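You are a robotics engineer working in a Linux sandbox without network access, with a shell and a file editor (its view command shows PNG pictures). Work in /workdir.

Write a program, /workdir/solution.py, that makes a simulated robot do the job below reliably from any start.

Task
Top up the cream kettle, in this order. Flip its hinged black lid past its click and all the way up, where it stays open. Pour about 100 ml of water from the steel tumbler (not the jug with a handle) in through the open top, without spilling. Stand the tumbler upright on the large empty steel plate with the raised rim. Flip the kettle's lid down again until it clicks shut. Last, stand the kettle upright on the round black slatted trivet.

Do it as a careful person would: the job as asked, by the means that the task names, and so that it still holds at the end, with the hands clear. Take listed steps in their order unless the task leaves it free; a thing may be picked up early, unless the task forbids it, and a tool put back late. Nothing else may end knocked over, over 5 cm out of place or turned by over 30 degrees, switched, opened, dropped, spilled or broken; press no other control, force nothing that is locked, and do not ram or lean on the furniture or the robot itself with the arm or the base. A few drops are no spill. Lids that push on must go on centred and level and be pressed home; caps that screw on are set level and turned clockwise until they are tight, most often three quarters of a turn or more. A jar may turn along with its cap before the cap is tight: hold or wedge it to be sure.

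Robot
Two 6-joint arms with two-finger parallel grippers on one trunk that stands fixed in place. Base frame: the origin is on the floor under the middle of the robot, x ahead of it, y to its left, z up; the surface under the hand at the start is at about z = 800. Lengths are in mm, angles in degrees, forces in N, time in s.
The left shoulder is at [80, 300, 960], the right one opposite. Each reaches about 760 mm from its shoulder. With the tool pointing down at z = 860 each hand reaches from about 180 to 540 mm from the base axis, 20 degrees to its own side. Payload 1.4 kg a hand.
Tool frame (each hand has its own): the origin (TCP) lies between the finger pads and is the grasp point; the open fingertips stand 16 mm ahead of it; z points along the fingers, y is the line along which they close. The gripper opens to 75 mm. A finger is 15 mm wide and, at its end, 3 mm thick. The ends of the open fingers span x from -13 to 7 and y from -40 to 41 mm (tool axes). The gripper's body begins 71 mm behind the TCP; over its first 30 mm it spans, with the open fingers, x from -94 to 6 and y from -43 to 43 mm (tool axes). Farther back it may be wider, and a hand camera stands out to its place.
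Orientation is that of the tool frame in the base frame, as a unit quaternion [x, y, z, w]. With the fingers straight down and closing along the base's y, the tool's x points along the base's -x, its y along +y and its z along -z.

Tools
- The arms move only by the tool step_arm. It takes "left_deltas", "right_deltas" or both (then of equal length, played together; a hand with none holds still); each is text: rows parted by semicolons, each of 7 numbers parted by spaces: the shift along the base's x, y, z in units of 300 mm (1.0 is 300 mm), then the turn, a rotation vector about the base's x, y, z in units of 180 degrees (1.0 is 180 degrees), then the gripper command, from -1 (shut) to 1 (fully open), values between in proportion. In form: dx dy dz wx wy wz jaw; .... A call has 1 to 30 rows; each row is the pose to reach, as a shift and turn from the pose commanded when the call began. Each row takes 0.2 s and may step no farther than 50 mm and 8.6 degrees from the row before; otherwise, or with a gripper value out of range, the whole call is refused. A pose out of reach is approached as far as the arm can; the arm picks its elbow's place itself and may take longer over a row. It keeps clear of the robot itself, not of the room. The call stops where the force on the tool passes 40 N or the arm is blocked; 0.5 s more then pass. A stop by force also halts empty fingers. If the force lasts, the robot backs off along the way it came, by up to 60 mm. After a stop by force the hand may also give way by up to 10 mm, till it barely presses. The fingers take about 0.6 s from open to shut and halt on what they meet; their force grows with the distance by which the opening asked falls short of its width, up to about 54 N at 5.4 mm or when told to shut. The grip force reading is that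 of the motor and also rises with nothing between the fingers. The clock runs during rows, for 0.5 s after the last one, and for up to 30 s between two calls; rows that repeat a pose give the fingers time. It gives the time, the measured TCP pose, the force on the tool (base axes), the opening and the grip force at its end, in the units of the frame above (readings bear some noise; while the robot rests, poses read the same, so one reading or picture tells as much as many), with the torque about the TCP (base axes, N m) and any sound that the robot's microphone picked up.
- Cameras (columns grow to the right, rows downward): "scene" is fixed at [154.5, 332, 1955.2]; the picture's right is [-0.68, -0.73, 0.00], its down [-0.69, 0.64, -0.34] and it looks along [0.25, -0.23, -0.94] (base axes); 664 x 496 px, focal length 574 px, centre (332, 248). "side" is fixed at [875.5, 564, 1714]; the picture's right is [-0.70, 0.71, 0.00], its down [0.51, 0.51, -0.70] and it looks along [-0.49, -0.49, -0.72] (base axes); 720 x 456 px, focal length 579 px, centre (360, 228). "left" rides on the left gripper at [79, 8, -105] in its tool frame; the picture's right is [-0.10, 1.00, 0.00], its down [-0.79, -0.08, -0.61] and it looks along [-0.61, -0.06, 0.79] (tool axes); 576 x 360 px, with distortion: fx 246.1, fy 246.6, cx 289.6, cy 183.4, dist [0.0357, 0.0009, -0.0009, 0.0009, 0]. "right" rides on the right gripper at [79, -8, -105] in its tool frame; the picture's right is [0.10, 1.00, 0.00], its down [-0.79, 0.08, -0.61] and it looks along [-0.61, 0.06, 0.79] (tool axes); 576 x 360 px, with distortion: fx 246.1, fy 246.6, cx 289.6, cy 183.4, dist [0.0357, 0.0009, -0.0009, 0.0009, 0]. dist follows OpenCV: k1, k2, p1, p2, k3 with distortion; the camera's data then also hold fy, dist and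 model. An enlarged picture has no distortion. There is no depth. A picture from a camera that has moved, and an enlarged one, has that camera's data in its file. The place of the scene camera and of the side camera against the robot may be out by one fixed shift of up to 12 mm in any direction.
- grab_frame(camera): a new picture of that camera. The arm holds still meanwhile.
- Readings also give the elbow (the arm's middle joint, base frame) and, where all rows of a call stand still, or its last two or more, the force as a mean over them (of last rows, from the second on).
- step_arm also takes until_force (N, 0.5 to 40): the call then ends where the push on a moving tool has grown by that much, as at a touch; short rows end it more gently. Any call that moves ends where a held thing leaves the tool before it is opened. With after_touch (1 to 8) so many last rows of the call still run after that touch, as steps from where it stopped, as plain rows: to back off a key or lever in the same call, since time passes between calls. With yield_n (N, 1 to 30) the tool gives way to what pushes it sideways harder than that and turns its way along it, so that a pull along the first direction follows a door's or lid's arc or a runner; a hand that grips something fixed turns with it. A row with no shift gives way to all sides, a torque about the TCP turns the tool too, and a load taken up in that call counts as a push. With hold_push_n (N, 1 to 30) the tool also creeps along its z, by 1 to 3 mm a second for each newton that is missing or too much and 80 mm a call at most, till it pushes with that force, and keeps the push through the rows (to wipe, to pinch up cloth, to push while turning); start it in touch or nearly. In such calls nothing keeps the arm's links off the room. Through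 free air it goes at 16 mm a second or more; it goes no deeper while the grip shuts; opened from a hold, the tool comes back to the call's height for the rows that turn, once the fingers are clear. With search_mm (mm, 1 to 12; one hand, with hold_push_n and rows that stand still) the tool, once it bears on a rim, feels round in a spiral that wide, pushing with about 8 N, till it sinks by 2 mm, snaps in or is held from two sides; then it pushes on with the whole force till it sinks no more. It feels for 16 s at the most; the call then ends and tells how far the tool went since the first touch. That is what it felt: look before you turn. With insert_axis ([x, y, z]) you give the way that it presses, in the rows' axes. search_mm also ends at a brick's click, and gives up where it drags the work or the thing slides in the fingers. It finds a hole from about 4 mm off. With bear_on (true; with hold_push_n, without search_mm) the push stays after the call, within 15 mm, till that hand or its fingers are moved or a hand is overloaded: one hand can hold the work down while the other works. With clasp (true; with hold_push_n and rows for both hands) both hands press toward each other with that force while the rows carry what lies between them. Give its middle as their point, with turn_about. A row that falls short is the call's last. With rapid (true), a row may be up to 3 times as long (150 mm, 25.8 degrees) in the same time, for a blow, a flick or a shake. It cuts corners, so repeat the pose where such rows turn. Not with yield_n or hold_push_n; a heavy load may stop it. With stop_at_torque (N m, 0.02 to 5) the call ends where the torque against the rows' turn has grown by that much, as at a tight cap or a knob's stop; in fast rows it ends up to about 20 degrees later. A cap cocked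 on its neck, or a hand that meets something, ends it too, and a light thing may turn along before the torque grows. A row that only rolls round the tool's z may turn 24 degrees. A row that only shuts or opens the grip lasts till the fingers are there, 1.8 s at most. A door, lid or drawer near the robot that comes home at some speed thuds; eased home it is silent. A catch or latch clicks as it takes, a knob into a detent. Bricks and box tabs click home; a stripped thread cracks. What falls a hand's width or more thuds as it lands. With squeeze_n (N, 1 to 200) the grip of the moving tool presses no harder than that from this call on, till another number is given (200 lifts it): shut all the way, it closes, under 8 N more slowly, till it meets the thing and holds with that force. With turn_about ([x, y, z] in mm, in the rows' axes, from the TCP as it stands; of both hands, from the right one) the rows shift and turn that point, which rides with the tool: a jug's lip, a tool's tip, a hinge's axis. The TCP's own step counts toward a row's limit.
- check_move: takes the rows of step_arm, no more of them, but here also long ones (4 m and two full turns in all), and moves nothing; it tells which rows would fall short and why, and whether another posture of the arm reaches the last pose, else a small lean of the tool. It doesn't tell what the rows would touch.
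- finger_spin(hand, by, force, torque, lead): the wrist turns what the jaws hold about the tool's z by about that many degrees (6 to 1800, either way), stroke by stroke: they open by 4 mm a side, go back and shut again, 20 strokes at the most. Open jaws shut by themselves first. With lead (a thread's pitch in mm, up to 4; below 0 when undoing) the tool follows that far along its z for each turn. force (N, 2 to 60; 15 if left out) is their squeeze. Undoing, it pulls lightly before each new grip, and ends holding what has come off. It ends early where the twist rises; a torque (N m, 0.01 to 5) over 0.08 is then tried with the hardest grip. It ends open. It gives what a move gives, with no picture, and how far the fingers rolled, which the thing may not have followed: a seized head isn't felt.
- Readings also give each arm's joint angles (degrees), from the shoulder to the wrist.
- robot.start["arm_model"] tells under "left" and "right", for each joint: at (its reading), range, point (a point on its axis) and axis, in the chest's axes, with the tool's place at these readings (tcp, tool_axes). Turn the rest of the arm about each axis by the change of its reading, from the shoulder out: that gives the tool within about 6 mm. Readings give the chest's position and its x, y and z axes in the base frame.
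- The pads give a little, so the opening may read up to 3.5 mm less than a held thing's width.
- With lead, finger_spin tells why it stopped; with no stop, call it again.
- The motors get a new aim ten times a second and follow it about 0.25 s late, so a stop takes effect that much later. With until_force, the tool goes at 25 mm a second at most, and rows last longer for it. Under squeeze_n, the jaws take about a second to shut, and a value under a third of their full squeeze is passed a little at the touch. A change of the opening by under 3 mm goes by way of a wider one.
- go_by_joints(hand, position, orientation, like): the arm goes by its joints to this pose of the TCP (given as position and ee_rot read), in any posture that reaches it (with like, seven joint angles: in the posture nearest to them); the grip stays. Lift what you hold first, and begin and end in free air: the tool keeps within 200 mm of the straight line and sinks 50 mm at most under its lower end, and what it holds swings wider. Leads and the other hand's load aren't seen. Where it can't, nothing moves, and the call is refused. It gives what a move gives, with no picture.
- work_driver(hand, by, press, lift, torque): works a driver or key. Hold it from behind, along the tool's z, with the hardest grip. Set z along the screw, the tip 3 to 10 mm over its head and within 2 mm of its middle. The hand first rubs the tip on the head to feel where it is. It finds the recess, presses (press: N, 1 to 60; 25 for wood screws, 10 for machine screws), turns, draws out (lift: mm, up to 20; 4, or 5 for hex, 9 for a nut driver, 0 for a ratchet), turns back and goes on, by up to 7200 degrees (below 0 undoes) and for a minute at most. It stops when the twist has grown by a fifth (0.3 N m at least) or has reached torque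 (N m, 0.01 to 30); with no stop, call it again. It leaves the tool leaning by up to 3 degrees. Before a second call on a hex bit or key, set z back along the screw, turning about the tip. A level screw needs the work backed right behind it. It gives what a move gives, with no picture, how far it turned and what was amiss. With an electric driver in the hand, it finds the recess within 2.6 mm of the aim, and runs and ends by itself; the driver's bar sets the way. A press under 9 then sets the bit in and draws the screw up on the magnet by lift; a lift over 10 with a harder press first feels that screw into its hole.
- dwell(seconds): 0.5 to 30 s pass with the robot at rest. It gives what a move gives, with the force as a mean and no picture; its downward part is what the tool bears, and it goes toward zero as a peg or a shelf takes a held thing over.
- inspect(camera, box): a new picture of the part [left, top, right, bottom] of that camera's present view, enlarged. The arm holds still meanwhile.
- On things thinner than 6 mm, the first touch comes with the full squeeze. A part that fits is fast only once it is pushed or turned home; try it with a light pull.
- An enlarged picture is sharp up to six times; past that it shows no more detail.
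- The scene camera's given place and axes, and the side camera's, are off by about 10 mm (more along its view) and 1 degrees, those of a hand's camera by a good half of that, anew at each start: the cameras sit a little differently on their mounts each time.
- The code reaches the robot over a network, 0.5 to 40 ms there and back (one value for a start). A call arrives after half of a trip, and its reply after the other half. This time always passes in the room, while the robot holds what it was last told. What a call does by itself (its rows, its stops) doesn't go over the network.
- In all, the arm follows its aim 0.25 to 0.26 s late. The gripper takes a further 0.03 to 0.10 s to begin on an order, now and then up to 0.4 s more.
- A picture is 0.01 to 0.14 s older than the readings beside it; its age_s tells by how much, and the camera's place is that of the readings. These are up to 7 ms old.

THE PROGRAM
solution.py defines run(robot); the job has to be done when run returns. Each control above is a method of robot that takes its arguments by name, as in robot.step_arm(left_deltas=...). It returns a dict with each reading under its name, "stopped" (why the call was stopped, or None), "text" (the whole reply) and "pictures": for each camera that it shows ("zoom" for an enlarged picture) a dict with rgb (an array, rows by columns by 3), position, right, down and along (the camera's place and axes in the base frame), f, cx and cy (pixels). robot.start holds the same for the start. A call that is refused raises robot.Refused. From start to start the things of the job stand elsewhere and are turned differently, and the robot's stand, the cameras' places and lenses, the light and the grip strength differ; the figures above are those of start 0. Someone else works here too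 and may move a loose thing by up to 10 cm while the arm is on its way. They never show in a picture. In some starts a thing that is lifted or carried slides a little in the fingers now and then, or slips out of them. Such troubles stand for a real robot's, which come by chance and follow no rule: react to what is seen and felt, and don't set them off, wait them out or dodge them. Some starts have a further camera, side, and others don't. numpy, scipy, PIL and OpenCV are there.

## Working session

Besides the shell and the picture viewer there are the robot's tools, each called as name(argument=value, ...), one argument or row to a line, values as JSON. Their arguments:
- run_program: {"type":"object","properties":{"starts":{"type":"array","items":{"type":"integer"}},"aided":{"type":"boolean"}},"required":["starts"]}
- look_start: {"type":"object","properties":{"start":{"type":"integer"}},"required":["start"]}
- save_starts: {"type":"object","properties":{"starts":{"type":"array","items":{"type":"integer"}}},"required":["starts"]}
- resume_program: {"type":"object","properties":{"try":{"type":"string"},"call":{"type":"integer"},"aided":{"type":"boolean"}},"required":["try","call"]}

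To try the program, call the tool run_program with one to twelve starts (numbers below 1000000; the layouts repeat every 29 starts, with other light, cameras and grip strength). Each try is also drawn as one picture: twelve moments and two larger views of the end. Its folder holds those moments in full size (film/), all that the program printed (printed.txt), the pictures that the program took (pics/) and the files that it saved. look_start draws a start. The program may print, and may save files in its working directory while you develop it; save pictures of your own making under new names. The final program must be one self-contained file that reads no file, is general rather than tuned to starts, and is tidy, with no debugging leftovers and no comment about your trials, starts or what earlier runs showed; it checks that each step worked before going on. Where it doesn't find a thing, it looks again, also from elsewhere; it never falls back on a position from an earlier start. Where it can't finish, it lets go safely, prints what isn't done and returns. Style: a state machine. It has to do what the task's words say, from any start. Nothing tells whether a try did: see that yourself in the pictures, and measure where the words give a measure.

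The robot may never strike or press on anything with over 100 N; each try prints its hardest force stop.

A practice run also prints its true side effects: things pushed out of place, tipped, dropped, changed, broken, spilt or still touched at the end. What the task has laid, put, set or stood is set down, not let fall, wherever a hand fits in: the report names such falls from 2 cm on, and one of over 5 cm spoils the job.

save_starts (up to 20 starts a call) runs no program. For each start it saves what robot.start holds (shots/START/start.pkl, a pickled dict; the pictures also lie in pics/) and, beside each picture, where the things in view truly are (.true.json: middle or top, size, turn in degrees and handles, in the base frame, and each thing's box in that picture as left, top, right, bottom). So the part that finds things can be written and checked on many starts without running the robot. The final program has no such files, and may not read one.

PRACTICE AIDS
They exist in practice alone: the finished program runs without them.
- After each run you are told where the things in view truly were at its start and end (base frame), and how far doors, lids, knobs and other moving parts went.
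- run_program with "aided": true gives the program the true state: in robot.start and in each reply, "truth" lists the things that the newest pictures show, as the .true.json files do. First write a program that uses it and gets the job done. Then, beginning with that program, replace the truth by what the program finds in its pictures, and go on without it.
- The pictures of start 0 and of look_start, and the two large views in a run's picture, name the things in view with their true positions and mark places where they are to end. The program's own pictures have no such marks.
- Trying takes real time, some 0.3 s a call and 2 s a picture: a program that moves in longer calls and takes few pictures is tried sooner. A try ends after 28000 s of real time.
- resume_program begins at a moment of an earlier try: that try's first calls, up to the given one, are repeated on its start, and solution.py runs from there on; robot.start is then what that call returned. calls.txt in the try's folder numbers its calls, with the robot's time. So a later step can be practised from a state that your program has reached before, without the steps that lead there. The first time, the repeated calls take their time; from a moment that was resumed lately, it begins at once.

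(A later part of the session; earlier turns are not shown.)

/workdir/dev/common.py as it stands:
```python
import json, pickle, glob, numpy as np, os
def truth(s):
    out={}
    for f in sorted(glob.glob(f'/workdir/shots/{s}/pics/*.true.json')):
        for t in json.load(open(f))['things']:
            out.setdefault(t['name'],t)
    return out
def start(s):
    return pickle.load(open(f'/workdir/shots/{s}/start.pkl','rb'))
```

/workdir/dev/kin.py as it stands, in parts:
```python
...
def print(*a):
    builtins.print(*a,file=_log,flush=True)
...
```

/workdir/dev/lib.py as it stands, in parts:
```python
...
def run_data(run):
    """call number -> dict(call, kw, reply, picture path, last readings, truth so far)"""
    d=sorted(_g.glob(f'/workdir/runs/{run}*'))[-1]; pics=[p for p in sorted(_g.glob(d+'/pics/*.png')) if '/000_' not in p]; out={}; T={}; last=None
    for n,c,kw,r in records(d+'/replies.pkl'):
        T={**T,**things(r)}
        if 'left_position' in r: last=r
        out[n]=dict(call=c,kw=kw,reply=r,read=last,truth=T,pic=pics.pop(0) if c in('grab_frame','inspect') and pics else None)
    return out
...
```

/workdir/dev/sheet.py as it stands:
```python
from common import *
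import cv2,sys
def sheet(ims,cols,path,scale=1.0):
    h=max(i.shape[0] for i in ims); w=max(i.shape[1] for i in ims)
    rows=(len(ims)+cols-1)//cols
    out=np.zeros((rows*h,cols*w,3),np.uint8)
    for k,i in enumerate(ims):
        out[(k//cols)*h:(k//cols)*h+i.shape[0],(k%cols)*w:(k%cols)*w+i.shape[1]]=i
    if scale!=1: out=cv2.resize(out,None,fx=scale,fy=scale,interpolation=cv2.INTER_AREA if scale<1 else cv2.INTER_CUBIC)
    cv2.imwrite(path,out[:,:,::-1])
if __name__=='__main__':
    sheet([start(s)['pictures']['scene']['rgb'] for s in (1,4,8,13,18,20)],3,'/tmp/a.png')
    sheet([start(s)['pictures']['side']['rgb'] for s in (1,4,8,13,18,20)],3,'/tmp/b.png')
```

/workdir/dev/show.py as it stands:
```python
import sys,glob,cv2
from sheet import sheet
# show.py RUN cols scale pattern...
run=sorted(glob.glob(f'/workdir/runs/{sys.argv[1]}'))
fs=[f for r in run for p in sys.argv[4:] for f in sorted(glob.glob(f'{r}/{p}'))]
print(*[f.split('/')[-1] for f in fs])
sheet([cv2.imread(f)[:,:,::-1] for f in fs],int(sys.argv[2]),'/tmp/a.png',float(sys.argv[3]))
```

```bash
cd /workdir && cat src/g_plans.py
```

```text
# ---------------------------------------------------------------- choosing grips

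LID_SWING = 92.0        # the soft wrist has to be led past the lid's stop
CARRY_HEIGHT = 48.0
KETTLE_WEIGHT = 15.0    # with the joints' friction under it


@dataclass
class Check:
    """A pose that an arm has to reach, the clearance that is ample there, and what it may touch."""
    room: Room
    arm: Arm
    pose: Pose
    ample: float
    touch: tuple = ()
    gap: float = None

    def margin(self):
        return self.arm.margin(self.pose)

    def clearance(self):
        return self.room.clearance(self.arm, self.pose, self.touch, self.gap)


@dataclass
class Grasp:
    """How an arm takes hold of a thing: from near, opened to gap, it goes to pose and shuts to one of the widths."""
    arm: Arm
    name: str
    near: Pose
    pose: Pose
    gap: float
    widths: tuple

    def checks(self, room, ample, touch):
        return [Check(room, self.arm, pose, ample, touch, self.gap) for pose in (self.pose, self.near)]

    def holds(self):
        return self.widths[0] < self.arm.gap < self.widths[1]


def shortage(value, ample):
    return 100.0 * max(1 - value / ample, 0.0) ** 2


def best_plan(options, what, ample_margin=25.0):
    """Of options (cost, checks, plan) the one with the most room to spare, as (cost, plan)."""
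    ranked = [(cost + shortage(min(check.margin() for check in checks), ample_margin), checks, plan)
              for cost, checks, plan in options if all(check.margin() > 3 for check in checks)]
    least, best = np.inf, None
    for cost, checks, plan in sorted(ranked, key=lambda option: option[0]):
        worst = 0.0
        for check in checks:
            if cost + worst >= least:
                break
            lack = shortage(check.clearance(), check.ample)
            worst = max(worst, lack if lack < 60 else np.inf)
        if cost + worst < least:
            least, best = cost + worst, plan
            best_plan.kept = what, least, checks  #D
    if best is None:
        raise OutOfReach(f"no way was found to {what}")
    return least, best


def cost_of(planner, *arguments):
    try:
        return planner(*arguments)[0]
    except OutOfReach:
        return np.inf


def azimuths(arm, point, step=10):
    """Directions from which an arm may come at a point, each with how far it is from straight."""
    return [(bearing(point - arm.base) + aside, abs(aside)) for aside in range(-80, 81, step)]


def knob_grasp(arm, kettle, azimuth, pitch, angle=0.0):
    """The grasp of the knob at a lid angle; azimuth and pitch are those over the lid."""
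    lid = kettle @ lid_pose(angle)
    pose = lid @ Pose(KNOB, tool(azimuth, pitch)) @ Pose((4, 0, -4))
    return Grasp(arm, "kettle", backed(pose, 52).shifted(20 * lid.R[:, 2]), pose, 56.0, (16, 29))


def plan_lid(room, first, last):
    """Grasps of the knob along the lid's swing between two angles. It may swivel between the pads."""
    kettle = room.poses["kettle"]
    angles = np.linspace(first, last, 13)
    rooms = [room.imagined(lid=angle) for angle in angles[::4]]

    def swing(arm, azimuth, pitches, angles):
        return [knob_grasp(arm, kettle, azimuth - kettle.yaw, np.interp(angle, (0, LID_OPEN), pitches), angle)
                for angle in angles]

    def options():
        for arm in room.arms:
            for (azimuth, aside), shut, raised in product(azimuths(arm, kettle.p), (28, 38, 50), (38, 50, 65)):
                way = swing(arm, azimuth, (shut, raised), angles[::4])
                checks = [check for grasp, trial in zip(way, rooms) for check in grasp.checks(trial, 18, ("lid",))]
                yield 0.05 * aside + 0.3 * abs(shut - 38) + 0.4 * abs(raised - shut), checks, (arm, azimuth, (shut, raised))

    cost, plan = best_plan(options(), "swing the lid")
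    return cost, swing(*plan, angles)


def sweep_cost(room, turn):
    """How near the handle and the switch come to other things when the kettle is turned on the spot."""
    kettle, cost = room.poses["kettle"], 0.06 * abs(turn)
    poses = [kettle.turned(angle * Z) for angle in np.linspace(0, turn, int(abs(turn) / 6) + 2)]
    for name, price in (("tumbler", np.inf), ("plate", np.inf), ("trivet", 25.0)):
        gaps = [room.distance(name, np.insert(pose(JUTTING), 3, 0.0, 1)) for pose in poses]
        if min(gaps) < min(12.0, gaps[0] - 2):
            cost += price
    return cost + 8.0 * any(15 < pose.yaw < 60 for pose in poses)


def plan_turn(room, turn):
    """Grasps of the knob that turn the kettle on the spot, by as much of a turn as one stroke gives."""
    kettle = room.poses["kettle"]

    def options():
        fewest = int(abs(turn) / 105) + 1
        for strokes in (fewest, fewest + 1, fewest + 3):
            rooms = [room.imagined(kettle.turned(angle * Z)) for angle in np.linspace(0, turn / strokes, 5)]
            for arm in room.arms:
                for (azimuth, aside), pitch in product(azimuths(arm, kettle.p, 20), (40, 52)):
                    way = [knob_grasp(arm, trial.poses["kettle"], azimuth - kettle.yaw - turn / strokes / 2, pitch)
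                           for trial in rooms]
                    checks = [check for grasp, trial in zip(way, rooms) for check in grasp.checks(trial, 18, ("lid",))]
                    yield 20.0 * (strokes - fewest) + 0.05 * aside + 0.3 * (pitch - 40), checks, way

    return best_plan(options(), "turn the kettle")


def rim_grasp(arm, pose):
    return Grasp(arm, "tumbler", pose.shifted(50 * Z - 8 * heading(bearing(pose.R[:, 2]))), pose, 36.0, (1.5, 15))


def rim_pinch(arm, azimuth):
    """A hand that pinches the tumbler's wall on the arm's own side, in the tumbler's frame.

    The rim is wider than the jaws open, so the tumbler cannot be held firmly round its body.
    """
    return Pose(R=rot(azimuth * Z)) @ Pose((3.0, 33.5 * arm.side, 86.0), rot(-13.5 * arm.side * X) @ tool(0, 32))


def tumbler_load(arm, weight):
    held = rim_pinch(arm, 0).shifted(2 * Z).inverse()
    return Load("tumbler", held, held(38 * Z), 8.0, weight)


def plan_tumbler(room, arm, foot):
    """The azimuth from which an arm takes the tumbler from a place, or sets it down there."""
    def options():
        for azimuth, aside in azimuths(arm, foot, 8):
            grasp = rim_grasp(arm, rim_pinch(arm, azimuth).shifted(foot))
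            checks = grasp.checks(room, 30, ("tumbler", "plate", "counter"))
            yield 0.1 * aside + 0.3 * max(abs(azimuth) - 40, 0), checks, azimuth

    return best_plan(options(), "reach the tumbler's place")


def pouring(kettle, load, azimuth, direction, rise, forward, tilt):
    """The hand that tilts the tumbler toward a direction, with its lip over the kettle's mouth.

    The lip is raised by rise, and kept off the lid by being so far forward, toward the spout.
    """
    height = MOUTH + rise + np.interp(tilt, (0, 25, 45, 70, 90), (96, 85, 40, 14, 5))
    lip = kettle((-forward, 0, height)) - 15 * heading(direction)
    upright = Pose(lip - TUMBLER_HEIGHT * Z - LIP_RADIUS * heading(direction), rot(azimuth * Z))
    return upright.turned(tilt * heading(direction + 90), lip) @ load.pose.inverse()


def plan_pour(room, arm):
    """Azimuth, direction, rise and forward for pouring."""
    kettle = room.poses["kettle"]

    def options():
        for (azimuth, aside), way, rise, forward in product(azimuths(arm, kettle.p), (90, 105, 120, 135),
                                                            (25, 40), (5, 18)):
            plan = azimuth, azimuth - way * arm.side, rise, forward
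            checks = [Check(room, arm, pouring(kettle, arm.load, *plan, tilt), 30) for tilt in (70, 55, 42, 28)]
            yield 0.05 * aside + 0.2 * abs(way - 105) + 0.4 * (rise - 25) + 0.3 * (forward - 5), checks, plan

    return best_plan(options(), "pour")


def handle_grasp(arm, pose):
    return Grasp(arm, "kettle", backed(pose, 70).turned(8 * arm.side * Z), pose, 60.0, (19, 31))


def bar_grip(arm, azimuth):
    """A level hand with one pad flat on the handle's sloping top bar and one under it, in the kettle's frame.

    Held anywhere else, the full kettle twists between the pads.
    """
    return Pose(TOP_BAR, tool(-azimuth * arm.side, 0, 94 * arm.side)) @ Pose((-6, 0, 17))


def kettle_load(held, weight):
    return Load("kettle", held, held(CENTRE_OF_MASS), 25.0, weight)


def raised(spot):
    return Pose((*spot.p[:2], COUNTER + CARRY_HEIGHT), spot.R)


def plan_carry(room, foot):
    """The grasp that carries the kettle to a place, and the kettle's pose there. The less the arm sags, the better."""
    kettle = room.poses["kettle"]
    upright = room.resting("kettle", kettle)

    def sag(arm, pose):
        q = arm.joints(pose)
        return length(arm.true_pose(q + arm.sag(q, KETTLE_WEIGHT), arm.error).p - pose.p)

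    def options():
        for arm, azimuth, turn in product(room.arms, (112, 118, 124), range(-30, 31, 5)):
            grip = bar_grip(arm, azimuth)
            spot = Pose(foot, upright.R).turned((bearing(foot - arm.base) - bearing(kettle.p - arm.base) + turn) * Z)
            take, leave = handle_grasp(arm, kettle @ grip), handle_grasp(arm, spot @ grip)
            laden = arm.holding(kettle_load(grip.inverse(), KETTLE_WEIGHT))
            checks = (take.checks(room, 12, ("kettle", "lid")) + leave.checks(room.imagined(spot), 12, ("kettle", "lid"))
                      + [Check(room, laden, raised(upright).toward(raised(spot), share) @ grip, 15) for share in (0, 0.5, 1)])
            yield 0.5 * (sag(laden, take.pose) + sag(laden, leave.pose)) + 0.7 * abs(azimuth - 118), checks, (take, spot)

    return best_plan(options(), "carry the kettle", 14.0)


def work_cost(room, arm):
    """How tight it is to work the lid, and for an arm to take the tumbler and pour."""
    opened = room.imagined(lid=LID_OPEN)
    try:
        return (plan_pour(opened, arm.holding(tumbler_load(arm, 2.4)))[0]
                + plan_tumbler(opened, arm, room.poses["tumbler"].p)[0] + plan_lid(room, 0, LID_SWING)[0])
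    except OutOfReach:
        return np.inf


def best_turn(room, cost, step):
    """The turn of the kettle on the spot that gives the least cost(room), as (cost, turn)."""
    kettle, best = room.poses["kettle"], (cost(room), 0)
    if kettle.tilt > UPRIGHT and best[0] < np.inf:
        return best
    for turn in range(step, 360, step):
        price, turn = min((20.0 + sweep_cost(room, way), way) for way in (turn, turn - 360))
        if price < best[0]:
            best = min(best, (price + cost(room.imagined(kettle.turned(turn * Z))), turn), key=lambda way: way[0])
    return best


def better_place(room, arm):
    """A free place for the kettle, a little nearer to an arm, where the work is least tight, as (cost, place)."""
    kettle = room.poses["kettle"]
    front = min(pose.p[0] for name, pose in room.poses.items() if name != "tumbler")
    places = []
    for back, aside in product((0, 50), (0, 50, 100)):
        foot = np.array([max(kettle.p[0] - back, front), kettle.p[1] + aside * arm.side, COUNTER])
        trial = room.imagined(Pose(foot, kettle.R))
        if all(trial.apart("kettle", name) > least for name, least in (("tumbler", 150), ("plate", 230), ("trivet", 200))):
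            yaws = range(-120, 121, 30)
            places.append((min(work_cost(trial.imagined(standing(*foot[:2], yaw)), arm) for yaw in yaws), *foot))
    least, *foot = min(places, default=(np.inf,))
    return least, np.array(foot)
```

```bash
cd /workdir && for d in runs/02[0-8]*; do echo "## $d"; awk '/===== take_tumbler/{f=1} /===== check_pour|===== recover/{f=0} f' $d/log.txt | awk '/at tumbler/{g=1} /let go/{g=0} g' | sed -E 's/ +/ /g' | awk '/ mv /{for(i=1;i<=NF;i++) if($i=="gap") printf "%s ", $(i+1)} /see_load/{match($0,/\] \[[^]]*\] \[[^]]*\] TRUE/); printf "{%s} ", substr($0,RSTART+2,RLENGTH-7)} END{print ""}'; done 2>/dev/null | cut -c1-420
```

```text
## runs/020_start24

## runs/021_start24

## runs/022_start24

## runs/023_start24
9.2 9.2 {[ 1.9 1.5 -1.3 1.6 -1.5 0.8 0.5 0.5 0.2] [97.1 75.3]} 8.8 {[-1.1 1.3 0.3 -2.2 -0.2 0.2 0.5 -0.9 0.6] [88.2 89.7]} 8.8 8.8 8.8 8.8 {[ 3.3 -1.7 0.6 1.8 2.5 0.6 -0.5 1.8 0.3] [93.8 69. ]} 8.8 8.8 8.8 8.8 35.7 35.7 35.7 
## runs/024_start0
11.4 8.6 {[ 4.9 -0.3 -0.2 -0.5 -5.7 1.5 0.4 0.1 0.1] [96. 78.2]} 8.3 {[ 0.2 -1. -0.3 -1.9 -2.3 -1.3 0. 0. 0. ] [ 0. 80.2]} 8.3 8.3 8.3 8.1 {[ 3.5 -1.4 -0.7 0.7 2.1 0.5 -0.7 -0.2 -0.2] [86.5 69.5]} 8.1 8.1 8.1 8.1 8.1 36.1 36.1 36.1 
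## runs/024_start1
9.7 9.7 {[ 2.4 0.6 -1.6 1.7 -1.1 0.8 -1. 1.6 0.3] [93.7 80.7]} 9.5 75.1 35.9 35.9 35.9 35.9 11.1 10.8 {[ 3.2 1.8 -0.5 1.7 3.5 0.5 1. 0.5 -0.1] [92.1 65.4]} 10.8 {[ 0.4 -2.7 2.9 -1.5 -5.4 -1.9 1.9 2.1 -0.2] [83.6 71.9]} 10.8 10.5 9.7 9.7 {[ 4.6 -2.7 -0.3 0.1 -3.2 1.1 -0.4 2. 0.7] [87.5 45.2]} 9.7 9.7 9.7 9.7 35.6 35.6 35.6 
## runs/024_start14
10.5 10.5 {[ 1.5 2. 0.8 0.8 -2.3 -0.5 1.5 -0.4 -0.8] [95. 85.2]} 10.5 {[ 0.5 -1.2 0.3 0.1 0.4 0.6 -1.7 0.8 0.5] [86.6 91.6]} 10.5 10.2 10.2 10.2 {[-1.3 -0. 0.8 0.2 -1.2 -1.1 1.4 1.4 0.3] [81.3 76.3]} 10.2 10.2 10.2 10.2 36.0 36.0 36.0 
## runs/024_start20
11.2 11.1 {[ 1.3 1.6 1.9 3.6 -1. 1.1 1.7 0.4 0.3] [94.4 78.1]} 10.9 {[ 0.6 0.5 -0. -1.7 -1.7 -1.3 0.1 0.2 0.3] [87.9 89.7]} 10.9 10.7 10.5 10.5 {[-0.3 -0.1 -0.6 -0.5 -0.4 -0.1 0.6 2.8 1.1] [78.8 79.7]} 10.5 10.5 10.5 10.5 10.5 35.5 35.5 35.5 
## runs/024_start28
11.2 8.9 {[ 3.8 0.2 -0.8 0.4 -7.4 0.6 1.1 0.7 -0.1] [99.1 78. ]} 8.8 {[ 0.6 -0.8 -0.1 0.8 0.4 0.8 1.1 -0.4 0.4] [97.9 77.2]} 8.8 8.7 8.6 8.6 {[ 2.1 -1.3 0.5 0.8 0.6 0.3 0.2 3.4 -0.2] [96.7 71.2]} 8.6 8.6 8.6 8.6 35.6 35.6 35.6 
## runs/024_start8
10.4 10.0 {[ 1.4 2.2 0.7 0.3 -2.2 -0.1 1.5 -0.8 -0.4] [84.2 84.5]} 8.8 {[ 2.6 -2.4 -0.8 -2.2 -4.3 -1.9 1.1 3.2 0.7] [93.1 84.4]} 8.8 8.8 8.8 8.8 {[-1.1 0.8 0. -0.5 -0.9 0.1 -0.3 -2.8 -1.6] [86. 78.2]} 8.8 8.8 8.8 8.8 35.6 35.6 35.6 
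## runs/025_start0

## runs/026_start1
10.8 10.5 {[ 3.1 1.9 -1. 2. 4. 0.6 0.4 -0.2 0.1] [93.4 69.1]} 10.5 {[ 0.1 -3. 2.8 -1.5 -5. -1.1 2.4 2.9 -0.4] [82.6 73.4]} 10.5 10.5 10.3 9.5 {[ 4.2 -2.3 -0.9 -0.1 -3.4 0.7 -0.7 2.6 1. ] [87.4 50.3]} 9.5 9.5 9.5 9.5 36.5 36.5 36.5 
## runs/026_start17
10.9 10.7 {[ 0.6 2.8 2.5 0.1 -1.8 -0.2 0.5 0. -0.3] [90.8 81.4]} 10.7 {[ 0.6 -0.1 -0.9 -0. -0.1 0.1 0.5 0.3 -0.1] [82.8 89.5]} 10.7 10.6 9.0 9.0 {[ 1.7 -1.4 -0.7 3.1 -2.4 0.9 1. 0.7 -0. ] [92.3 55. ]} 9.0 9.0 9.0 9.0 35.8 35.8 35.8 
## runs/026_start26
10.6 8.6 {[ 3.1 0.4 -0.9 1.5 -7.9 1.2 0.5 0.2 0. ] [75.4 77.2]} 8.6 {[ 0.8 -0.9 0. -0.3 0.8 0.7 1.8 -0.1 0.3] [88.5 89.5]} 8.6 8.4 8.3 8.3 {[ 5.1 -3.5 0.2 2.6 3.9 1.3 -0.7 0.7 0.2] [84.4 69.5]} 8.3 8.3 8.3 8.3 36.2 36.2 36.2 
## runs/026_start4
10.8 10.8 {[ 1.1 2.6 1. 1.3 -2.5 0.2 0.4 0.2 -0. ] [94.4 86.4]} 10.8 {[-0.4 0.3 -0.1 0.3 0.2 0.4 4. 0.5 0.2] [92.2 90.2]} 10.8 10.8 10.8 10.5 {[ 5.1 -1.6 1.8 -0.6 -0.5 1.4 -1.7 1.5 0.3] [88.8 67.5]} 10.5 10.5 10.5 10.5 35.6 35.6 35.6 
## runs/026_start8
10.8 10.4 {[ 0.4 3.1 1.3 0.2 -2.1 1.3 1.3 -1.1 -0.5] [83.2 82.3]} 10.4 {[ 0.7 -1.4 0.2 0.3 -0.3 1. 1.3 3. 0.8] [95.4 91.9]} 10.4 10.4 10.0 9.2 {[-0. 0.5 -1. -1.3 -5.4 0.4 0.1 -2.3 -1.3] [83.4 81.1]} 9.2 9.2 9.2 9.2 36.0 36.0 36.0 
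## runs/026_start9
10.3 0.0 75.1 36.0 36.0 36.0 36.0 11.5 9.5 {[ 3. 1.7 1.1 2.1 -5.2 0.7 0.1 1.4 -0. ] [85.5 85.1]} 8.5 {[ 1.4 -1.3 -1.6 -1.6 -0.1 -0. 0.6 -1.4 0.3] [77. 75.3]} 8.5 8.5 8.3 7.9 {[ 0.2 -3.7 -2.6 1. 4.5 0. 0.3 1. 0.2] [84.4 49.5]} 7.9 7.9 7.9 7.9 7.9 36.0 36.0 36.0 
## runs/027_start26

## runs/027_start4

## runs/028_start10
11.2 11.2 {[ 2.7 2.4 1.4 1.1 1.4 0.2 0. 0.9 -0. ] [93.7 80.4]} 9.8 {[-1.1 -0.8 -0. -3.5 -7.2 -0.3 1.7 1.2 -0.2] [75.1 84.1]} 9.8 9.8 9.5 9.0 {[ 3.2 -2. -1.8 2. 1.2 0.4 -0.6 0.7 0.2] [83.7 66.4]} 9.0 9.0 9.0 9.0 36.1 36.1 36.1 
## runs/028_start17
10.4 10.2 {[-0.3 2.7 0.2 -0.3 -2.8 1.7 1. -0.4 0.1] [90.2 87.5]} 10.2 {[ 1.3 -1.2 -0.4 2.5 1.1 -0.4 0.6 0.5 -0.1] [83.2 93.8]} 10.2 9.9 9.8 9.8 {[ 0.8 -0.8 0.9 1.3 0.7 -0.1 0.2 0.9 0.3] [91.2 78.2]} 9.0 9.0 9.0 9.0 35.8 35.8 35.8 
## runs/028_start28
11.2 9.2 {[ 2.6 1. -0.5 0.8 -7. 2. 0.5 0.9 -0.2] [99. 76.2]} 9.2 {[ 5.2 -3.2 -1.1 2.8 3.9 0.9 0.6 -0.1 0.2] [98.6 83.9]} 9.2 9.0 8.9 8.9 {[-2. -1.8 1.4 1.6 -3.3 -0.7 1. 2.4 -0.2] [94.2 69.5]} 8.9 8.9 8.9 8.8 35.8 35.8 35.8 
## runs/028_start4
10.8 10.5 {[ 1.2 2.5 0. 2.1 -2.8 0.1 0.4 -0.1 -0.1] [94.1 84.6]} 8.4 {[ 2.1 -1.9 -1.9 -1.2 -5. -1.3 3.9 0.7 0.2] [86.9 81.4]} 8.4 8.4 8.4 7.8 {[ 8.8 -1.5 0.1 0.8 1.5 -1.1 -0.4 -0.2 -0. ] [78.2 70.3]} 7.8 7.8 7.8 7.8 35.6 35.6 35.6 
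## runs/028_start6
10.0 9.9 {[ 0. 2.7 -0.4 0.4 -1.7 1.8 1.6 0.4 -0.6] [94.6 81. ]} 9.8 {[ 2.6 -2.1 0.7 1.4 0.9 -2.8 0.8 1.8 0.1] [91.2 91.5]} 9.8 9.8 9.4 9.4 {[-0.2 0.3 -0.3 -0.3 -0.8 0.1 -0.7 -0.6 -0.2] [86.8 73.7]} 9.4 9.4 9.4 9.4 36.4 36.4 36.4 
## runs/028_start8
10.4 8.0 {[ 4.5 -1. -0.5 0.7 -9.8 0.3 1. 0.3 -0. ] [92.5 93.2]} 0.0 
```

```bash
cd /workdir && cat src/a_head.py | sed -n 1,117p; cat src/c_shapes.py
```

```text
"""Top up the kettle: open its lid, pour from the tumbler, put the tumbler on the plate,
shut the lid and stand the kettle on the trivet.

Things are found by fitting the outlines of their shapes to edges in the pictures. Moves are
planned on the arm's joints against those shapes. Lengths are in mm, angles in degrees.
"""
import copy
from dataclasses import dataclass, replace
from itertools import product

import cv2
import numpy as np
from scipy import ndimage
from scipy.optimize import least_squares
from scipy.spatial import cKDTree
from scipy.spatial.transform import Rotation

X, Y, Z = np.eye(3)
COUNTER = 800.0


class Trouble(Exception):
    """A step did not work out."""


class Moved(Trouble):
    """A thing is no longer where it was seen."""


class OutOfReach(Trouble):
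    """No arm has room for a step as things stand."""


# ---------------------------------------------------------------- geometry

def rot(vector):
    return Rotation.from_rotvec(np.asarray(vector, float), degrees=True).as_matrix()


def turn_of(matrix):
    return Rotation.from_matrix(matrix).as_rotvec(degrees=True)


def heading(angle):
    return np.array([np.cos(np.radians(angle)), np.sin(np.radians(angle)), 0.0])


def bearing(vector):
    return np.degrees(np.arctan2(vector[1], vector[0]))


def wrap(angle):
    return (angle + 180.0) % 360.0 - 180.0


def length(vector):
    return np.linalg.norm(vector, axis=-1)


def unit(vector):
    return vector / np.maximum(length(vector), 1e-9)[..., None]


class Pose:
    """A rigid placement; calling it carries points from its own frame to the outer one."""

    def __init__(self, p=(0.0, 0.0, 0.0), R=np.eye(3)):
        self.p, self.R = np.array(p, float), R

    def __call__(self, points):
        return np.asarray(points, float) @ self.R.T + self.p

    def __matmul__(self, other):
        return Pose(self(other.p), self.R @ other.R)

    def inverse(self):
        return Pose(-self.p @ self.R, self.R.T)

    def shifted(self, shift):
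        return Pose(self.p + shift, self.R)

    def turned(self, turn, about=None):
        about = self.p if about is None else about
        R = rot(turn)
        return Pose(about + R @ (self.p - about), R @ self.R)

    def nudged(self, change):
        return self.shifted(change[:3]).turned(change[3:6])

    def toward(self, other, share):
        return Pose(self.p + share * (other.p - self.p),
                    rot(share * turn_of(other.R @ self.R.T)) @ self.R)

    @property
    def yaw(self):
        return bearing(self.R[:, 0])

    @property
    def tilt(self):
        return np.degrees(np.arccos(np.clip(self.R[2, 2], -1.0, 1.0)))


def standing(x, y, yaw=0.0, z=COUNTER):
    return Pose((x, y, z), rot(yaw * Z))


def slid(pose, change):
    """A standing pose after a shift along x and y and a turn about z."""
    return pose.shifted((change[0], change[1], 0.0)).turned(change[2] * Z)


def grid(half, step):
    """Level shifts that fill a square."""
    ticks = np.arange(-half, half + step / 2, step)
    return np.array([(x, y, 0.0) for x in ticks for y in ticks])


# ---------------------------------------------------------------- shapes

# The kettle's frame stands on its axis, with x toward the handle and the hinge.
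HINGE = np.array([61.7, 0.0, 199.0])
KNOB = np.array([-13.2, 0.0, 222.5])
TOP_BAR = np.array([103.5, 0.0, 179.5])
CENTRE_OF_MASS = np.array([19.0, 0.0, 80.0])
MOUTH = 196.0
LID_OPEN = 82.0
TUMBLER_HEIGHT = 96.0
LIP_RADIUS = 38.0
PLATE_FLOOR = 5.0
TRIVET_TOP = 18.0
TRIVET_FEET = (22.5, 112.5, 202.5, 292.5)
TRIVET_FOOT_RADIUS = 83.0


def kettle_radius(z):
    return np.interp(z, (16.4, 35, 110, 193), (78.6, 77.6, 69.2, 59.2))


def kettle_body(spout):
    wall = [(kettle_radius(z), z) for z in (16.4, 35, 110, 150, 165, 178, 187, 193, MOUTH)]
    rings = circles([(70, 0)] + wall + [(55.7, MOUTH), (57.2, 184), (0, 149)], 72)
    aside = 180 - np.abs(np.degrees(np.arctan2(rings[..., 1], rings[..., 0])))
    bulge = spout * np.exp(-(aside / 18) ** 2) * np.clip((rings[..., 2] - 149) / 47, 0, 1) ** 2
    rings[..., :2] += unit(rings[..., :2]) * bulge[..., None]
    return skin(rings, (1, 8))


def kettle_window():
    corners = np.array([(x, 0.5 - kettle_radius(z), z) for x, z in ((-14.3, 45), (14.3, 45), (14.3, 146), (-14.3, 146))])
    return skin(np.array([corners, 0 * corners + corners.mean(0)]), (0,))


def kettle_lid():
    dome = circles([(0, 191.3), (52, 191.3), (52, 197), (59, 197), (58, 201), (40, 205.3), (20, 208.5), (0, 209.3)])
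    dome[..., 0] = np.maximum(dome[..., 0], -42.2)
    knob = circles([(5, 205), (5, 218.2), (10.4, 218.7), (12.3, 221.2), (12.3, 223.3), (9.4, 226.3), (0, 227.2)], 24)
    return skin(dome) + skin(knob + KNOB[0] * X)


def trivet_slat(y):
    half = np.sqrt(81 ** 2 - y ** 2)
    return box((-half, y - 4, 13.3), (half, y + 4, 17.3))


def stand_shape():
    a, b = 224.4, 92.3
    return (box((-78.9, -432.8, 795.9), (163.3, 432.8, 858.1))
            + skin(circles([(43.6, 858.1), (43.6, 862.6), (25.5, 862.6), (25.5, 1500)], 24) - 46 * X, (1,))
            + prism([(a, -b), (a, b), (b, a), (-b, a), (-a, b), (-a, -b), (-b, -a), (b, -a)], 0, 45)
            + skin(circles([(84.1, 130), (84.1, 795.9)], 32)))


def finger_shape():
    sections = [(16, -3.9, 5.6, 0.2, 2.7), (12, -8.4, 6.2, 0.1, 3.4), (0, -18.6, 5.9, 0.2, 5.5),
                (-15, -32.5, 6.6, 1.2, 8.5), (-30, -46.2, 6.3, 2.1, 15.3), (-50, -72, 6.1, 3, 23.8),
                (-66, -94, 5, 4, 24.8)]
    rings = np.array([[(x0, y0, z), (x0, y1, z), (x1, y1, z), (x1, y0, z)] for z, x0, x1, y0, y1 in sections])
    return np.concatenate([0 * rings[:1] + rings[0].mean(0), rings])


def fingers(gap):
    rings = finger_shape() + gap / 2 * Y
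    return skin(rings) + skin(rings[:, ::-1] * (1, -1, 1))


def lid_pose(angle):
    return Pose().turned(angle * Y, HINGE)


def kettle_shape(lid):
    return SHAPES["kettle"] + LID.placed(lid_pose(lid))


HANDLE = skin(tube(rounded([(57, 177), (101, 182), (121, 165), (122.6, 113), (126, 60), (105, 42), (72, 37)]), 11.5))
SWITCH = box((97.4, -12, 19), (125.7, 12, 26)).placed(Pose(R=rot(-60.2 * Z)))
LID = kettle_lid()
PALM = box((-95, -75, -100), (7, 75, -56))
STAND = stand_shape()
TRIVET_RING = skin(circles([(80.9, 11.3), (90, 11.3), (90, 16.3), (80.9, 16.3), (80.9, 11.3)], 64))
SHAPES = {
    "kettle": kettle_body(21.3) + kettle_window() + HANDLE + SWITCH,
    "tumbler": skin(circles([(0, 0), (24, 0), (27, 4), (35.5, 91), (39, 95.3), (37.5, TUMBLER_HEIGHT),
                             (35.1, 95), (26, 4), (0, 3)]), (6,)),
    "plate": skin(circles([(96, 0), (105.3, 18), (108.3, 21.6), (104.3, 21), (93.7, 4), (0, 4)], 64), (4,)),
    "trivet": TRIVET_RING + joined(trivet_slat(20.3 * k) for k in range(-3, 4)),
}
```

```bash
cd /workdir && ls runs dev; for d in runs/0[01]*; do echo "## $d $(ls $d | tr '\n' ' ' | cut -c1-80)"; grep -ci tumbler $d/printed.txt $d/log.txt 2>/dev/null | tr '\n' ' '; echo; done | paste - - | cut -c1-200
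```

```text
dev:
again.py
build.sh
common.py
cover.py
ed.py
exp.sh
fingers.pkl
hand_err.pkl
hand_err.py
kfit.py
kin.py
kp.py
lg
lib.py
prelude.py
py
replay.py
shape.pkl
shape_all.py
shape_f.py
shape_k.py
shape_k2.py
shape_stand.py
sheet.py
show.py
t_search.py
view.py
vis0.py

runs:
003_start13
003_start20
004_start13
005_start0
006_start14
006_start5
007_start3
008_start22
008_start38
008_start4
008_start9
009_start1
009_start8
010_start24
011_start24
012_start24
013_start24
014_start24
015_start24
016_start24
017_start24
018_start24
019_start24
020_start24
021_start24
022_start24
023_start24
024_start0
024_start1
024_start14
024_start20
024_start28
024_start8
025_start0
026_start1
026_start17
026_start26
026_start4
026_start8
026_start9
027_start26
027_start4
028_start10
028_start17
028_start28
028_start4
028_start6
028_start8
## runs/003_start13 calls.txt film film.png pics printed.txt solution.py 	runs/003_start13/printed.txt:2 
## runs/003_start20 calls.txt film film.png pics printed.txt solution.py 	runs/003_start20/printed.txt:2 
## runs/004_start13 calls.txt film film.png pics printed.txt solution.py 	runs/004_start13/printed.txt:0 
## runs/005_start0 calls.txt film film.png log.txt pics printed.txt solution.py 	runs/005_start0/printed.txt:0 runs/005_start0/log.txt:0 
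## runs/006_start14 calls.txt film film.png log.txt pics printed.txt solution.py 	runs/006_start14/printed.txt:0 runs/006_start14/log.txt:0 
## runs/006_start5 calls.txt film film.png log.txt pics printed.txt solution.py 	runs/006_start5/printed.txt:0 runs/006_start5/log.txt:0 
## runs/007_start3 calls.txt film film.png joints.jsonl log.txt pics printed.txt solution.py 	runs/007_start3/printed.txt:0 runs/007_start3/log.txt:0 
## runs/008_start22 calls.txt data.pkl film film.png joints.jsonl log.txt pics printed.txt solution.	runs/008_start22/printed.txt:0 runs/008_start22/log.txt:0 
## runs/008_start38 calls.txt data.pkl film film.png joints.jsonl log.txt pics printed.txt solution.	runs/008_start38/printed.txt:0 runs/008_start38/log.txt:0 
## runs/008_start4 calls.txt data.pkl film film.png joints.jsonl log.txt pics printed.txt solution.	runs/008_start4/printed.txt:0 runs/008_start4/log.txt:0 
## runs/008_start9 calls.txt data.pkl film film.png joints.jsonl log.txt pics printed.txt solution.	runs/008_start9/printed.txt:0 runs/008_start9/log.txt:0 
## runs/009_start1 calls.txt data.pkl film film.png log.txt moves.pkl pics printed.txt replies.pkl 	runs/009_start1/printed.txt:0 runs/009_start1/log.txt:0 
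## runs/009_start8 calls.txt data.pkl film film.png log.txt moves.pkl pics printed.txt replies.pkl 	runs/009_start8/printed.txt:0 runs/009_start8/log.txt:0 
## runs/010_start24 calls.txt f004_kettle0.jpg f005_tumbler0.jpg f006_plate0.jpg f007_trivet0.jpg f0	runs/010_start24/printed.txt:0 runs/010_start24/log.txt:3 
## runs/011_start24 calls.txt f004_kettle0.jpg f005_tumbler0.jpg f006_plate0.jpg f007_trivet0.jpg f0	runs/011_start24/printed.txt:0 runs/011_start24/log.txt:18 
## runs/012_start24 calls.txt film film.png log.txt moves.pkl pics printed.txt replies.pkl solution.	runs/012_start24/printed.txt:0 runs/012_start24/log.txt:3 
## runs/013_start24 calls.txt f005_sight0.png f013_load0.png f013_load1.png f024_load0.png f024_load	runs/013_start24/printed.txt:0 runs/013_start24/log.txt:8 
## runs/014_start24 calls.txt f005_sight0.png f013_load0.png f013_load1.png film film.png log.txt mo	runs/014_start24/printed.txt:0 runs/014_start24/log.txt:5 
## runs/015_start24 calls.txt f005_sight0.png f015_kettle0.png f017_sight0.png f027_kettle0.png f029	runs/015_start24/printed.txt:0 runs/015_start24/log.txt:0 
## runs/016_start24 calls.txt f005_sight0.png film film.png log.txt moves.pkl pics printed.txt repli	runs/016_start24/printed.txt:0 runs/016_start24/log.txt:0 
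## runs/017_start24 calls.txt f005_sight0.png f016_kettle0.png f018_sight0.png f029_kettle0.png f031	runs/017_start24/printed.txt:0 runs/017_start24/log.txt:0 
## runs/018_start24 calls.txt f005_sight0.png f015_kettle0.png f017_sight0.png film film.png log.txt	runs/018_start24/printed.txt:0 runs/018_start24/log.txt:0 
## runs/019_start24 calls.txt f005_sight0.png f014_kettle0.png f016_sight0.png f029_kettle0.png film	runs/019_start24/printed.txt:0 runs/019_start24/log.txt:0 
```

```bash
cd /workdir && cat src/f_room.py src/j_water.py; cat dev/lib.py | head -60; cat dev/py; cat dev/build.sh
```

```text
# ---------------------------------------------------------------- what is where

TREES = {name: cKDTree(cloud(shape, 5)) for name, shape in {**SHAPES, "lid": LID}.items()}
CARRIED = {"tumbler": cloud(SHAPES["tumbler"], 14), "kettle": cloud(SHAPES["kettle"], 24)}
JUTTING = cloud(HANDLE + SWITCH, 10)
BASES = {"tumbler": ("plate", PLATE_FLOOR), "kettle": ("trivet", TRIVET_TOP)}


class Room:
    """The known places of the things, and the free space that they leave to the arms."""

    def __init__(self, arms):
        self.arms = arms
        self.poses = {}
        self.lid = 0.0

    def imagined(self, kettle=None, lid=None):
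        """This room with the kettle or its lid elsewhere, for planning."""
        other = copy.copy(self)
        other.poses = {**self.poses, "kettle": kettle or self.poses["kettle"]}
        other.lid = self.lid if lid is None else lid
        return other

    def shape(self, name):
        return kettle_shape(self.lid) if name == "kettle" else SHAPES[name]

    def placed(self, name):
        for arm in self.arms:
            if arm.load and arm.load.name == name:
                return self.shape(name).placed(arm.pose @ arm.load.pose)
        return self.shape(name).placed(self.poses[name])

    def resting(self, name, pose):
        """A thing's pose, set upright on what lies under it."""
        base, height = BASES.get(name, (None, 0.0))
        on_base = base in self.poses and length((pose.p - self.poses[base].p)[:2]) < 75
        return standing(pose.p[0], pose.p[1], pose.yaw, COUNTER + height * on_base)

    def apart(self, name, other):
        return length((self.poses[name].p - self.poses[other].p)[:2])

    def bears(self, base, within=75.0):
        """Whether the plate or the trivet has its thing standing on it, so near to its middle."""
        return any(base == under and {name, base} <= self.poses.keys() and self.apart(name, base) < within
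                   for name, (under, _) in BASES.items())

    def distance(self, name, balls):
        pose = self.poses["kettle"] @ lid_pose(self.lid) if name == "lid" else self.poses[name]
        return (TREES[name].query(pose.inverse()(balls[:, :3]), distance_upper_bound=95)[0] - balls[:, 3]).min()

    def clearance(self, arm, pose, touch=(), gap=None):
        """Free space round an arm and its load; fingers and load may meet what touch names."""
        gap = arm.gap if gap is None else gap
        tips = [(FINGER_CLOUD + gap / 2 * Y) * (1, side, 1) for side in (1, -1)]
        if arm.load:
            tips.append(arm.load.pose(CARRIED[arm.load.name]))
        body = arm.balls(pose)
        whole = np.vstack([body, np.insert(pose(np.vstack(tips)), 3, 0.0, 1)])
        names = [name for name in self.poses if not (arm.load and arm.load.name == name)]
        names += ["lid"] * ("kettle" in names)
        gaps = [self.distance(name, body if name in touch else whole) for name in names
                if not (name == "tumbler" and name in touch)]
        if "counter" not in touch:
            gaps.append((whole[:, 2] - whole[:, 3]).min() - COUNTER)
        for other in self.arms:
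            if other.name != arm.name:
                balls = other.balls(other.pose)
                balls = np.vstack([balls, [*other.pose((-30, 0, -30)), 65]])
                gaps.append((length(whole[:, None, :3] - balls[:, :3]) - whole[:, 3:] - balls[:, 3]).min() - 15)
        return min(min(gaps), 50.0)

    def route(self, arm, goal, start=None):
        """Waypoints to a goal that keep clear of things and keep a load upright."""
        start = start or arm.pose
        ends = [(pose, self.clearance(arm, pose) - 3, min(arm.margin(pose) - 1, 3)) for pose in (start, goal)]
        floor = min(start.p[2], goal.p[2])

        def passable(a, b, wanted):
            poses = steps_between(a, b, 25)
            return (all(arm.margin(pose) > min(end[2] for end in ends) for pose in poses)
                    and all(self.clearance(arm, pose) > min(wanted, *(room + 0.15 * length(pose.p - end.p)
                                                                      for end, room, _ in ends))
                            for pose in poses[::3] + poses))

        detours = []
        for share, rise, pull, swing in product((0.5, 0.15, 0.85, 0.0, 1.0), (0, 50, 110, 180, 260),
                                                (0, 70, 150, -70), (0, 35, -35)):
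            via = start.toward(goal, share)
            via = via.shifted(rise * Z - pull * heading(bearing(via.p - arm.base))).turned(swing * Z)
            detours.append([via, goal])
        if not arm.load:
            joints = np.linspace(arm.solve(start), arm.solve(goal), 7)[1:-1]
            for rise in (0, 60, 130):
                detours.append([arm.chain(q)[2].shifted(rise * Z) for q in joints] + [goal])
            for back, rise in product((0, 60), (0, 60, 150)):
                detours.append([backed(start, back).shifted(rise * Z), arm.park,
                                backed(goal, back).shifted(rise * Z), goal])
        detours = [way for way in detours if min(pose.p[2] for pose in way) >= floor - 1]
        detours.sort(key=lambda way: sum(span(a, b) + length(b.p - a.p) for a, b in zip([start] + way, way)))
        for wanted in (35, 20):
            for way in detours:
                if all(passable(a, b, wanted) for a, b in zip([start] + way, way)):
                    return way
        raise Trouble(f"the {arm.name} arm has no free way")


# ---------------------------------------------------------------- water

PORTION = 100.0


def water_volume(level, tilt=0.0):
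    """Millilitres in the tumbler when, so tilted, the water stands at a level on its low side."""
    z = np.arange(3.25, TUMBLER_HEIGHT, 0.5)
    r = inner_radius(z)
    reach = (inner_radius(level) + (z - level) / max(np.tan(np.radians(tilt)), 0.007)) / r
    angle = np.arccos(np.clip(reach, -1, 1))
    return np.sum(r ** 2 * (angle - np.sin(angle) * np.cos(angle))) * 0.5 / 1000


def tumbler_weight(volume):
    return 0.8 + volume / 100


def inner_radius(z):
    return np.interp(z, (4, 95), (26.0, 35.1))


def tilt_keeping(volume):
    """The tilt at which so much water just stays in the tumbler."""
    tilts = np.arange(88.0, 0, -2)
    return np.interp(volume, [water_volume(TUMBLER_HEIGHT, tilt) for tilt in tilts], tilts)


def water_level(view, tumbler):
    """The level at which the pale water most clearly ends at the wall, and how clearly (1 at most)."""
    levels = np.arange(8, 90, 0.5)
    rings = tumbler(circles(np.c_[inner_radius(levels), levels], 180))
    to_rim = (tumbler.p[2] + TUMBLER_HEIGHT - rings[..., 2:]) / (view.pose.p[2] - rings[..., 2:])
    shown = length((rings + to_rim * (view.pose.p - rings) - tumbler.p)[..., :2]) < 34
    uv = view.project(rings)
    outward = (sample(view.slope, uv)[..., 2::3] * unit(uv - uv.mean(1, keepdims=True))).sum(2)
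    clearness = (np.tanh(-outward / view.grain) * shown).sum(1) / np.maximum(shown.sum(1), 30)
    clearness = ndimage.gaussian_filter1d(clearness, 1.0)
    note("levels", [(float(levels[i]), round(float(clearness[i]), 2)) for i in np.argsort(-clearness) if clearness[i] == clearness[max(i - 5, 0):i + 6].max()][:4])  #D
    return levels[clearness.argmax()], clearness.max()


import glob as _g, json, sys, time, os, pickle
for _f in sorted(_g.glob('/workdir/src/[a-y]_*.py')):
    exec(compile(open(_f).read(),_f,'exec'))
from common import truth, start
from sheet import sheet
np.set_printoptions(precision=1,suppress=True,linewidth=170)
def load(path):
    p=json.load(open(path.replace('.png','.json'))); p['rgb']=cv2.imread(path)[:,:,::-1]; return View(p)
def true_kettle(T):
    l=T['kettle lid']; k=T['kettle']
    P=[l['pivot'],k['handles'][0],k['centre']]; Q=[(60.7,0),(124.2,0),(30.2,0)]
    if abs(l['now'])<0.1: P+=[l['centre'],l['handles'][0]]; Q+=[(2.2,0),(-13.8,0)]
    yaw=np.degrees(np.arctan2(-l['axis'][0],l['axis'][1])); yaw+=0.5*wrap(k['yaw']-yaw)
    c=np.mean([np.array(p)-q[0]*heading(yaw) for p,q in zip(P,Q)],0)
    return standing(c[0],c[1],yaw,k['foot_top_z'][0])
def true_pose(T,n):
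    if n=='kettle': return true_kettle(T)
    t=T[{'tumbler':'steel tumbler','plate':'rimmed steel plate'}.get(n,n)]
    return standing(*t['centre'][:2],t['yaw'],t['foot_top_z'][0])
def draw(view,meshes,k=1,cover=None,count=900,gain=1.0):
    im=cv2.resize(view.rgb,None,fx=k,fy=k,interpolation=cv2.INTER_CUBIC)
    if gain!=1: im=(255*(im/255.)**(1/gain)).astype(np.uint8)
    for m in meshes if isinstance(meshes,(list,tuple)) else [meshes]:
        for u,v in (Outline(view,m,count,cover).uv+0.5)*k-0.5:
            im[int(round(v)),int(round(u))]=(0,255,0)
    return im
def nudge(pose,x): return Pose(pose.p+x[:3],rot(x[3:6])@pose.R)
def shift_align(view,mesh,px=150,blur=2.5):
    o=Outline(view,mesh,300); F=view.edge_field(blur)
    g=np.arange(-px,px+1,2.); D=np.stack(np.meshgrid(g,g),-1).reshape(-1,2)
    sc=o.agreement(F,o.uv[None]+D[:,None]); d=D[sc.argmax()]
    c=o.uv.mean(0); r=lambda uv: unit(view.pose.R@np.append((uv-view.centre)/view.f,1))
    return np.degrees(np.cross(r(c+d),r(c))),sc.max()
def data(s,tag=''): return [d for d in pickle.load(open(f'/workdir/runs/008_start{s}/data.pkl','rb')) if tag in d['tag']]
class Fake:
    def __init__(s,st): s.start=st
def note_move(*a): pass
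def note(*a):
    if os.environ.get('V'): print(*a)
def note_fit(*a): pass
def note_pose(*a): pass
def records(path):
    out=[]; f=open(path,'rb')
    while True:
        try: out.append(pickle.load(f))
        except EOFError: return out
def things(r):
    t=r.get('truth') or []; return {x['name']:x for x in (t['things'] if isinstance(t,dict) else t)}
def run_data(run):
    """call number -> dict(call, kw, reply, picture path, last readings, truth so far)"""
    d=sorted(_g.glob(f'/workdir/runs/{run}*'))[-1]; pics=[p for p in sorted(_g.glob(d+'/pics/*.png')) if '/000_' not in p]; out={}; T={}; last=None
    for n,c,kw,r in records(d+'/replies.pkl'):
        T={**T,**things(r)}
        if 'left_position' in r: last=r
        out[n]=dict(call=c,kw=kw,reply=r,read=last,truth=T,pic=pics.pop(0) if c in('grab_frame','inspect') and pics else None)
    return out
def read_pose(r,h): return Pose(r[h+'_position'],Rotation.from_quat(r[h+'_ee_rot']).as_matrix())
def kettle_points(T):
    l=T['kettle lid']; k=T['kettle']
    return np.array([l['pivot'],k['handles'][0],l['handles'][0],l['centre'],np.array(l['pivot'])+150*np.array(l['axis']),np.array(l['pivot'])-150*np.array(l['axis'])],float)
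#!/bin/bash
PYTHONPATH=/workdir/dev:$PYTHONPATH exec python3 "$@"
#!/bin/bash
# build.sh          : practice build with logging
# build.sh final    : the tidy program
# build.sh FILE     : practice build with FILE's run()
cd /workdir
if [ "$1" = final ]; then cat src/*.py | grep -v '#D$' > solution.py
else cat src/*.py $1 dev/prelude.py > solution.py; fi
python3 -m py_compile solution.py && rm -rf __pycache__ && wc -l solution.py
```

```bash
cd /workdir && for r in 010 011 012 013 014; do echo "## $r"; grep -n -B1 -A12 "def tumbler_grip\|def rim_pinch\|def plan_tumbler\|def side_grip" runs/${r}_start24/solution.py | head -40 | cut -c1-170; done | head -90
```

```text
## 010
840-
841:def tumbler_grip(tumbler, azimuth):
842-    return Pose(tumbler.p + 50 * Z, tool(azimuth, 32))
843-
844-
845-def tumbler_load(weight, grip=None, gap=68.0):
846-    held = (grip or tumbler_grip(Pose(), 0)).inverse()
847-    return Load("tumbler", held, held(38 * Z), gap, weight)
848-
849-
850:def plan_tumbler(room):
851-    """An arm and an azimuth to take the tumbler from; the arm also reaches the plate."""
852-    tumbler, plate = room.poses["tumbler"], room.poses["plate"]
853-
854-    def options():
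855-        for arm in room.arms:
856-            if max(arm.margin(tumbler_grip(plate, azimuth)) for azimuth, _ in azimuths(arm, plate.p)) < 3:
857-                continue
858-            for azimuth, aside in azimuths(arm, tumbler.p, 8):
859-                grip = tumbler_grip(tumbler, azimuth)
860-                checks = [(pose, 30, dict(touch=["tumbler", "counter"], gap=75))
861-                          for pose in (grip, drawn_back(grip), grip.shifted(100 * Z))]
862-                yield 0.1 * aside + 0.3 * max(abs(azimuth) - 40, 0), arm, checks, (arm, azimuth)
## 011
853-
854:def tumbler_grip(tumbler, azimuth):
855-    return Pose(tumbler.p + 50 * Z, tool(azimuth, 32))
856-
857-
858-def tumbler_load(weight, grip=None, gap=68.0):
859-    held = (grip or tumbler_grip(Pose(), 0)).inverse()
860-    return Load("tumbler", held, held(38 * Z), gap, weight)
861-
862-
863:def plan_tumbler(room):
864-    """An arm and an azimuth to take the tumbler from; the arm also reaches the plate."""
865-    tumbler, plate = room.poses["tumbler"], room.poses["plate"]
866-
867-    def options():
868-        for arm in room.arms:
869-            if max(arm.margin(tumbler_grip(plate, azimuth)) for azimuth, _ in azimuths(arm, plate.p)) < 3:
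870-                continue
871-            for azimuth, aside in azimuths(arm, tumbler.p, 8):
872-                grip = tumbler_grip(tumbler, azimuth)
873-                checks = [(pose, 30, dict(touch=["tumbler", "counter"], gap=75))
874-                          for pose in (grip, drawn_back(grip), grip.shifted(100 * Z))]
875-                yield 0.1 * aside + 0.3 * max(abs(azimuth) - 40, 0), arm, checks, (arm, azimuth)
## 012
867-
868:def tumbler_grip(tumbler, azimuth):
869-    return Pose(tumbler.p + 50 * Z, tool(azimuth, 32))
870-
871-
872-def tumbler_load(weight, grip=None, gap=68.0):
873-    held = (grip or tumbler_grip(Pose(), 0)).inverse()
874-    return Load("tumbler", held, held(38 * Z), gap, weight)
875-
876-
877:def plan_tumbler(room):
878-    """An arm and an azimuth to take the tumbler from; the arm also reaches the plate."""
879-    tumbler, plate = room.poses["tumbler"], room.poses["plate"]
880-
881-    def options():
882-        for arm in room.arms:
883-            if max(arm.margin(tumbler_grip(plate, azimuth)) for azimuth, _ in azimuths(arm, plate.p)) < 3:
884-                continue
885-            for azimuth, aside in azimuths(arm, tumbler.p, 8):
886-                grip = tumbler_grip(tumbler, azimuth)
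887-                checks = [(pose, 30, dict(touch=["tumbler", "counter"], gap=75))
888-                          for pose in (grip, drawn_back(grip), grip.shifted(100 * Z))]
889-                yield 0.1 * aside + 0.3 * max(abs(azimuth) - 40, 0), arm, checks, (arm, azimuth)
## 013
868-
869:def tumbler_grip(azimuth):
870-    """A hand that pinches the tumbler's wall on its left, one finger inside; in the tumbler's frame.
871-
872-    The rim is wider than the jaws open, so the tumbler cannot be held firmly round its body.
873-    """
874-    return Pose(R=rot(azimuth * Z)) @ Pose((0.0, 35.0, 86.0), rot(-4 * X) @ tool(0, 42))
875-
876-
877-def above_rim(pose):
878-    return pose.shifted(48 * Z - 20 * heading(bearing(pose.R[:, 2])))
879-
880-
881-def tumbler_load(weight, gap=5.0):
--
885-
886:def plan_tumbler(room, arm, foot):
```

```bash
cd /workdir/dev && ./py show.py '028_start8' 2 1 'f112_sight0' 'f120_load0' 'f120_load1' 'f111_tumbler0'; ./py - <<'E'
from lib import *
for run in ['028_start8','026_start8','026_start9','028_start4','028_start10','028_start28','028_start6','028_start17']:
    D=run_data(run)
    out=[]
    for n,d in D.items():
        r=d['reply']
        if d['call']=='step_arm' and 5<r['left_finger_gap']<13: out.append((round(r['left_finger_gap'],1),round(r['left_gripper_force'],1)))
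    print(run,out[:6])
E
```

```text
028_start8 [(10.4, 60.3), (8.0, 60.1)]
026_start8 [(10.8, 60.5), (10.4, 59.7), (10.4, 59.7), (10.4, 60.3), (10.4, 60.4), (10.0, 59.7)]
026_start9 [(10.3, 54.8), (11.5, 55.4), (9.5, 55.1), (8.5, 54.7), (8.5, 54.8), (8.5, 55.7)]
028_start4 [(10.8, 56.0), (10.5, 55.4), (8.4, 56.2), (8.4, 55.9), (8.4, 55.9), (8.4, 55.4)]
028_start10 [(11.2, 57.4), (11.2, 57.0), (9.8, 56.7), (9.8, 57.1), (9.8, 57.4), (9.5, 56.8)]
028_start28 [(11.2, 54.9), (9.2, 55.0), (9.2, 54.9), (9.2, 54.6), (9.0, 55.6), (8.9, 55.0)]
028_start6 [(10.0, 54.6), (9.9, 55.3), (9.8, 55.1), (9.8, 54.8), (9.8, 55.1), (9.4, 55.3)]
028_start17 [(10.4, 53.0), (10.2, 53.1), (10.2, 53.3), (10.2, 52.9), (9.9, 53.0), (9.8, 53.2)]Traceback (most recent call last):
  File "/workdir/dev/show.py", line 7, in <module>
    sheet([cv2.imread(f)[:,:,::-1] for f in fs],int(sys.argv[2]),'/tmp/a.png',float(sys.argv[3]))
    ~~~~~^^^^^^^^^^^^^^^^^^^^^^^^^^^^^^^^^^^^^^^^^^^^^^^^^^^^^^^^^^^^^^^^^^^^^^^^^^^^^^^^^^^^^^^^
  File "/workdir/dev/sheet.py", line 4, in sheet
    h=max(i.shape[0] for i in ims); w=max(i.shape[1] for i in ims)
ValueError: max() iterable argument is empty
```

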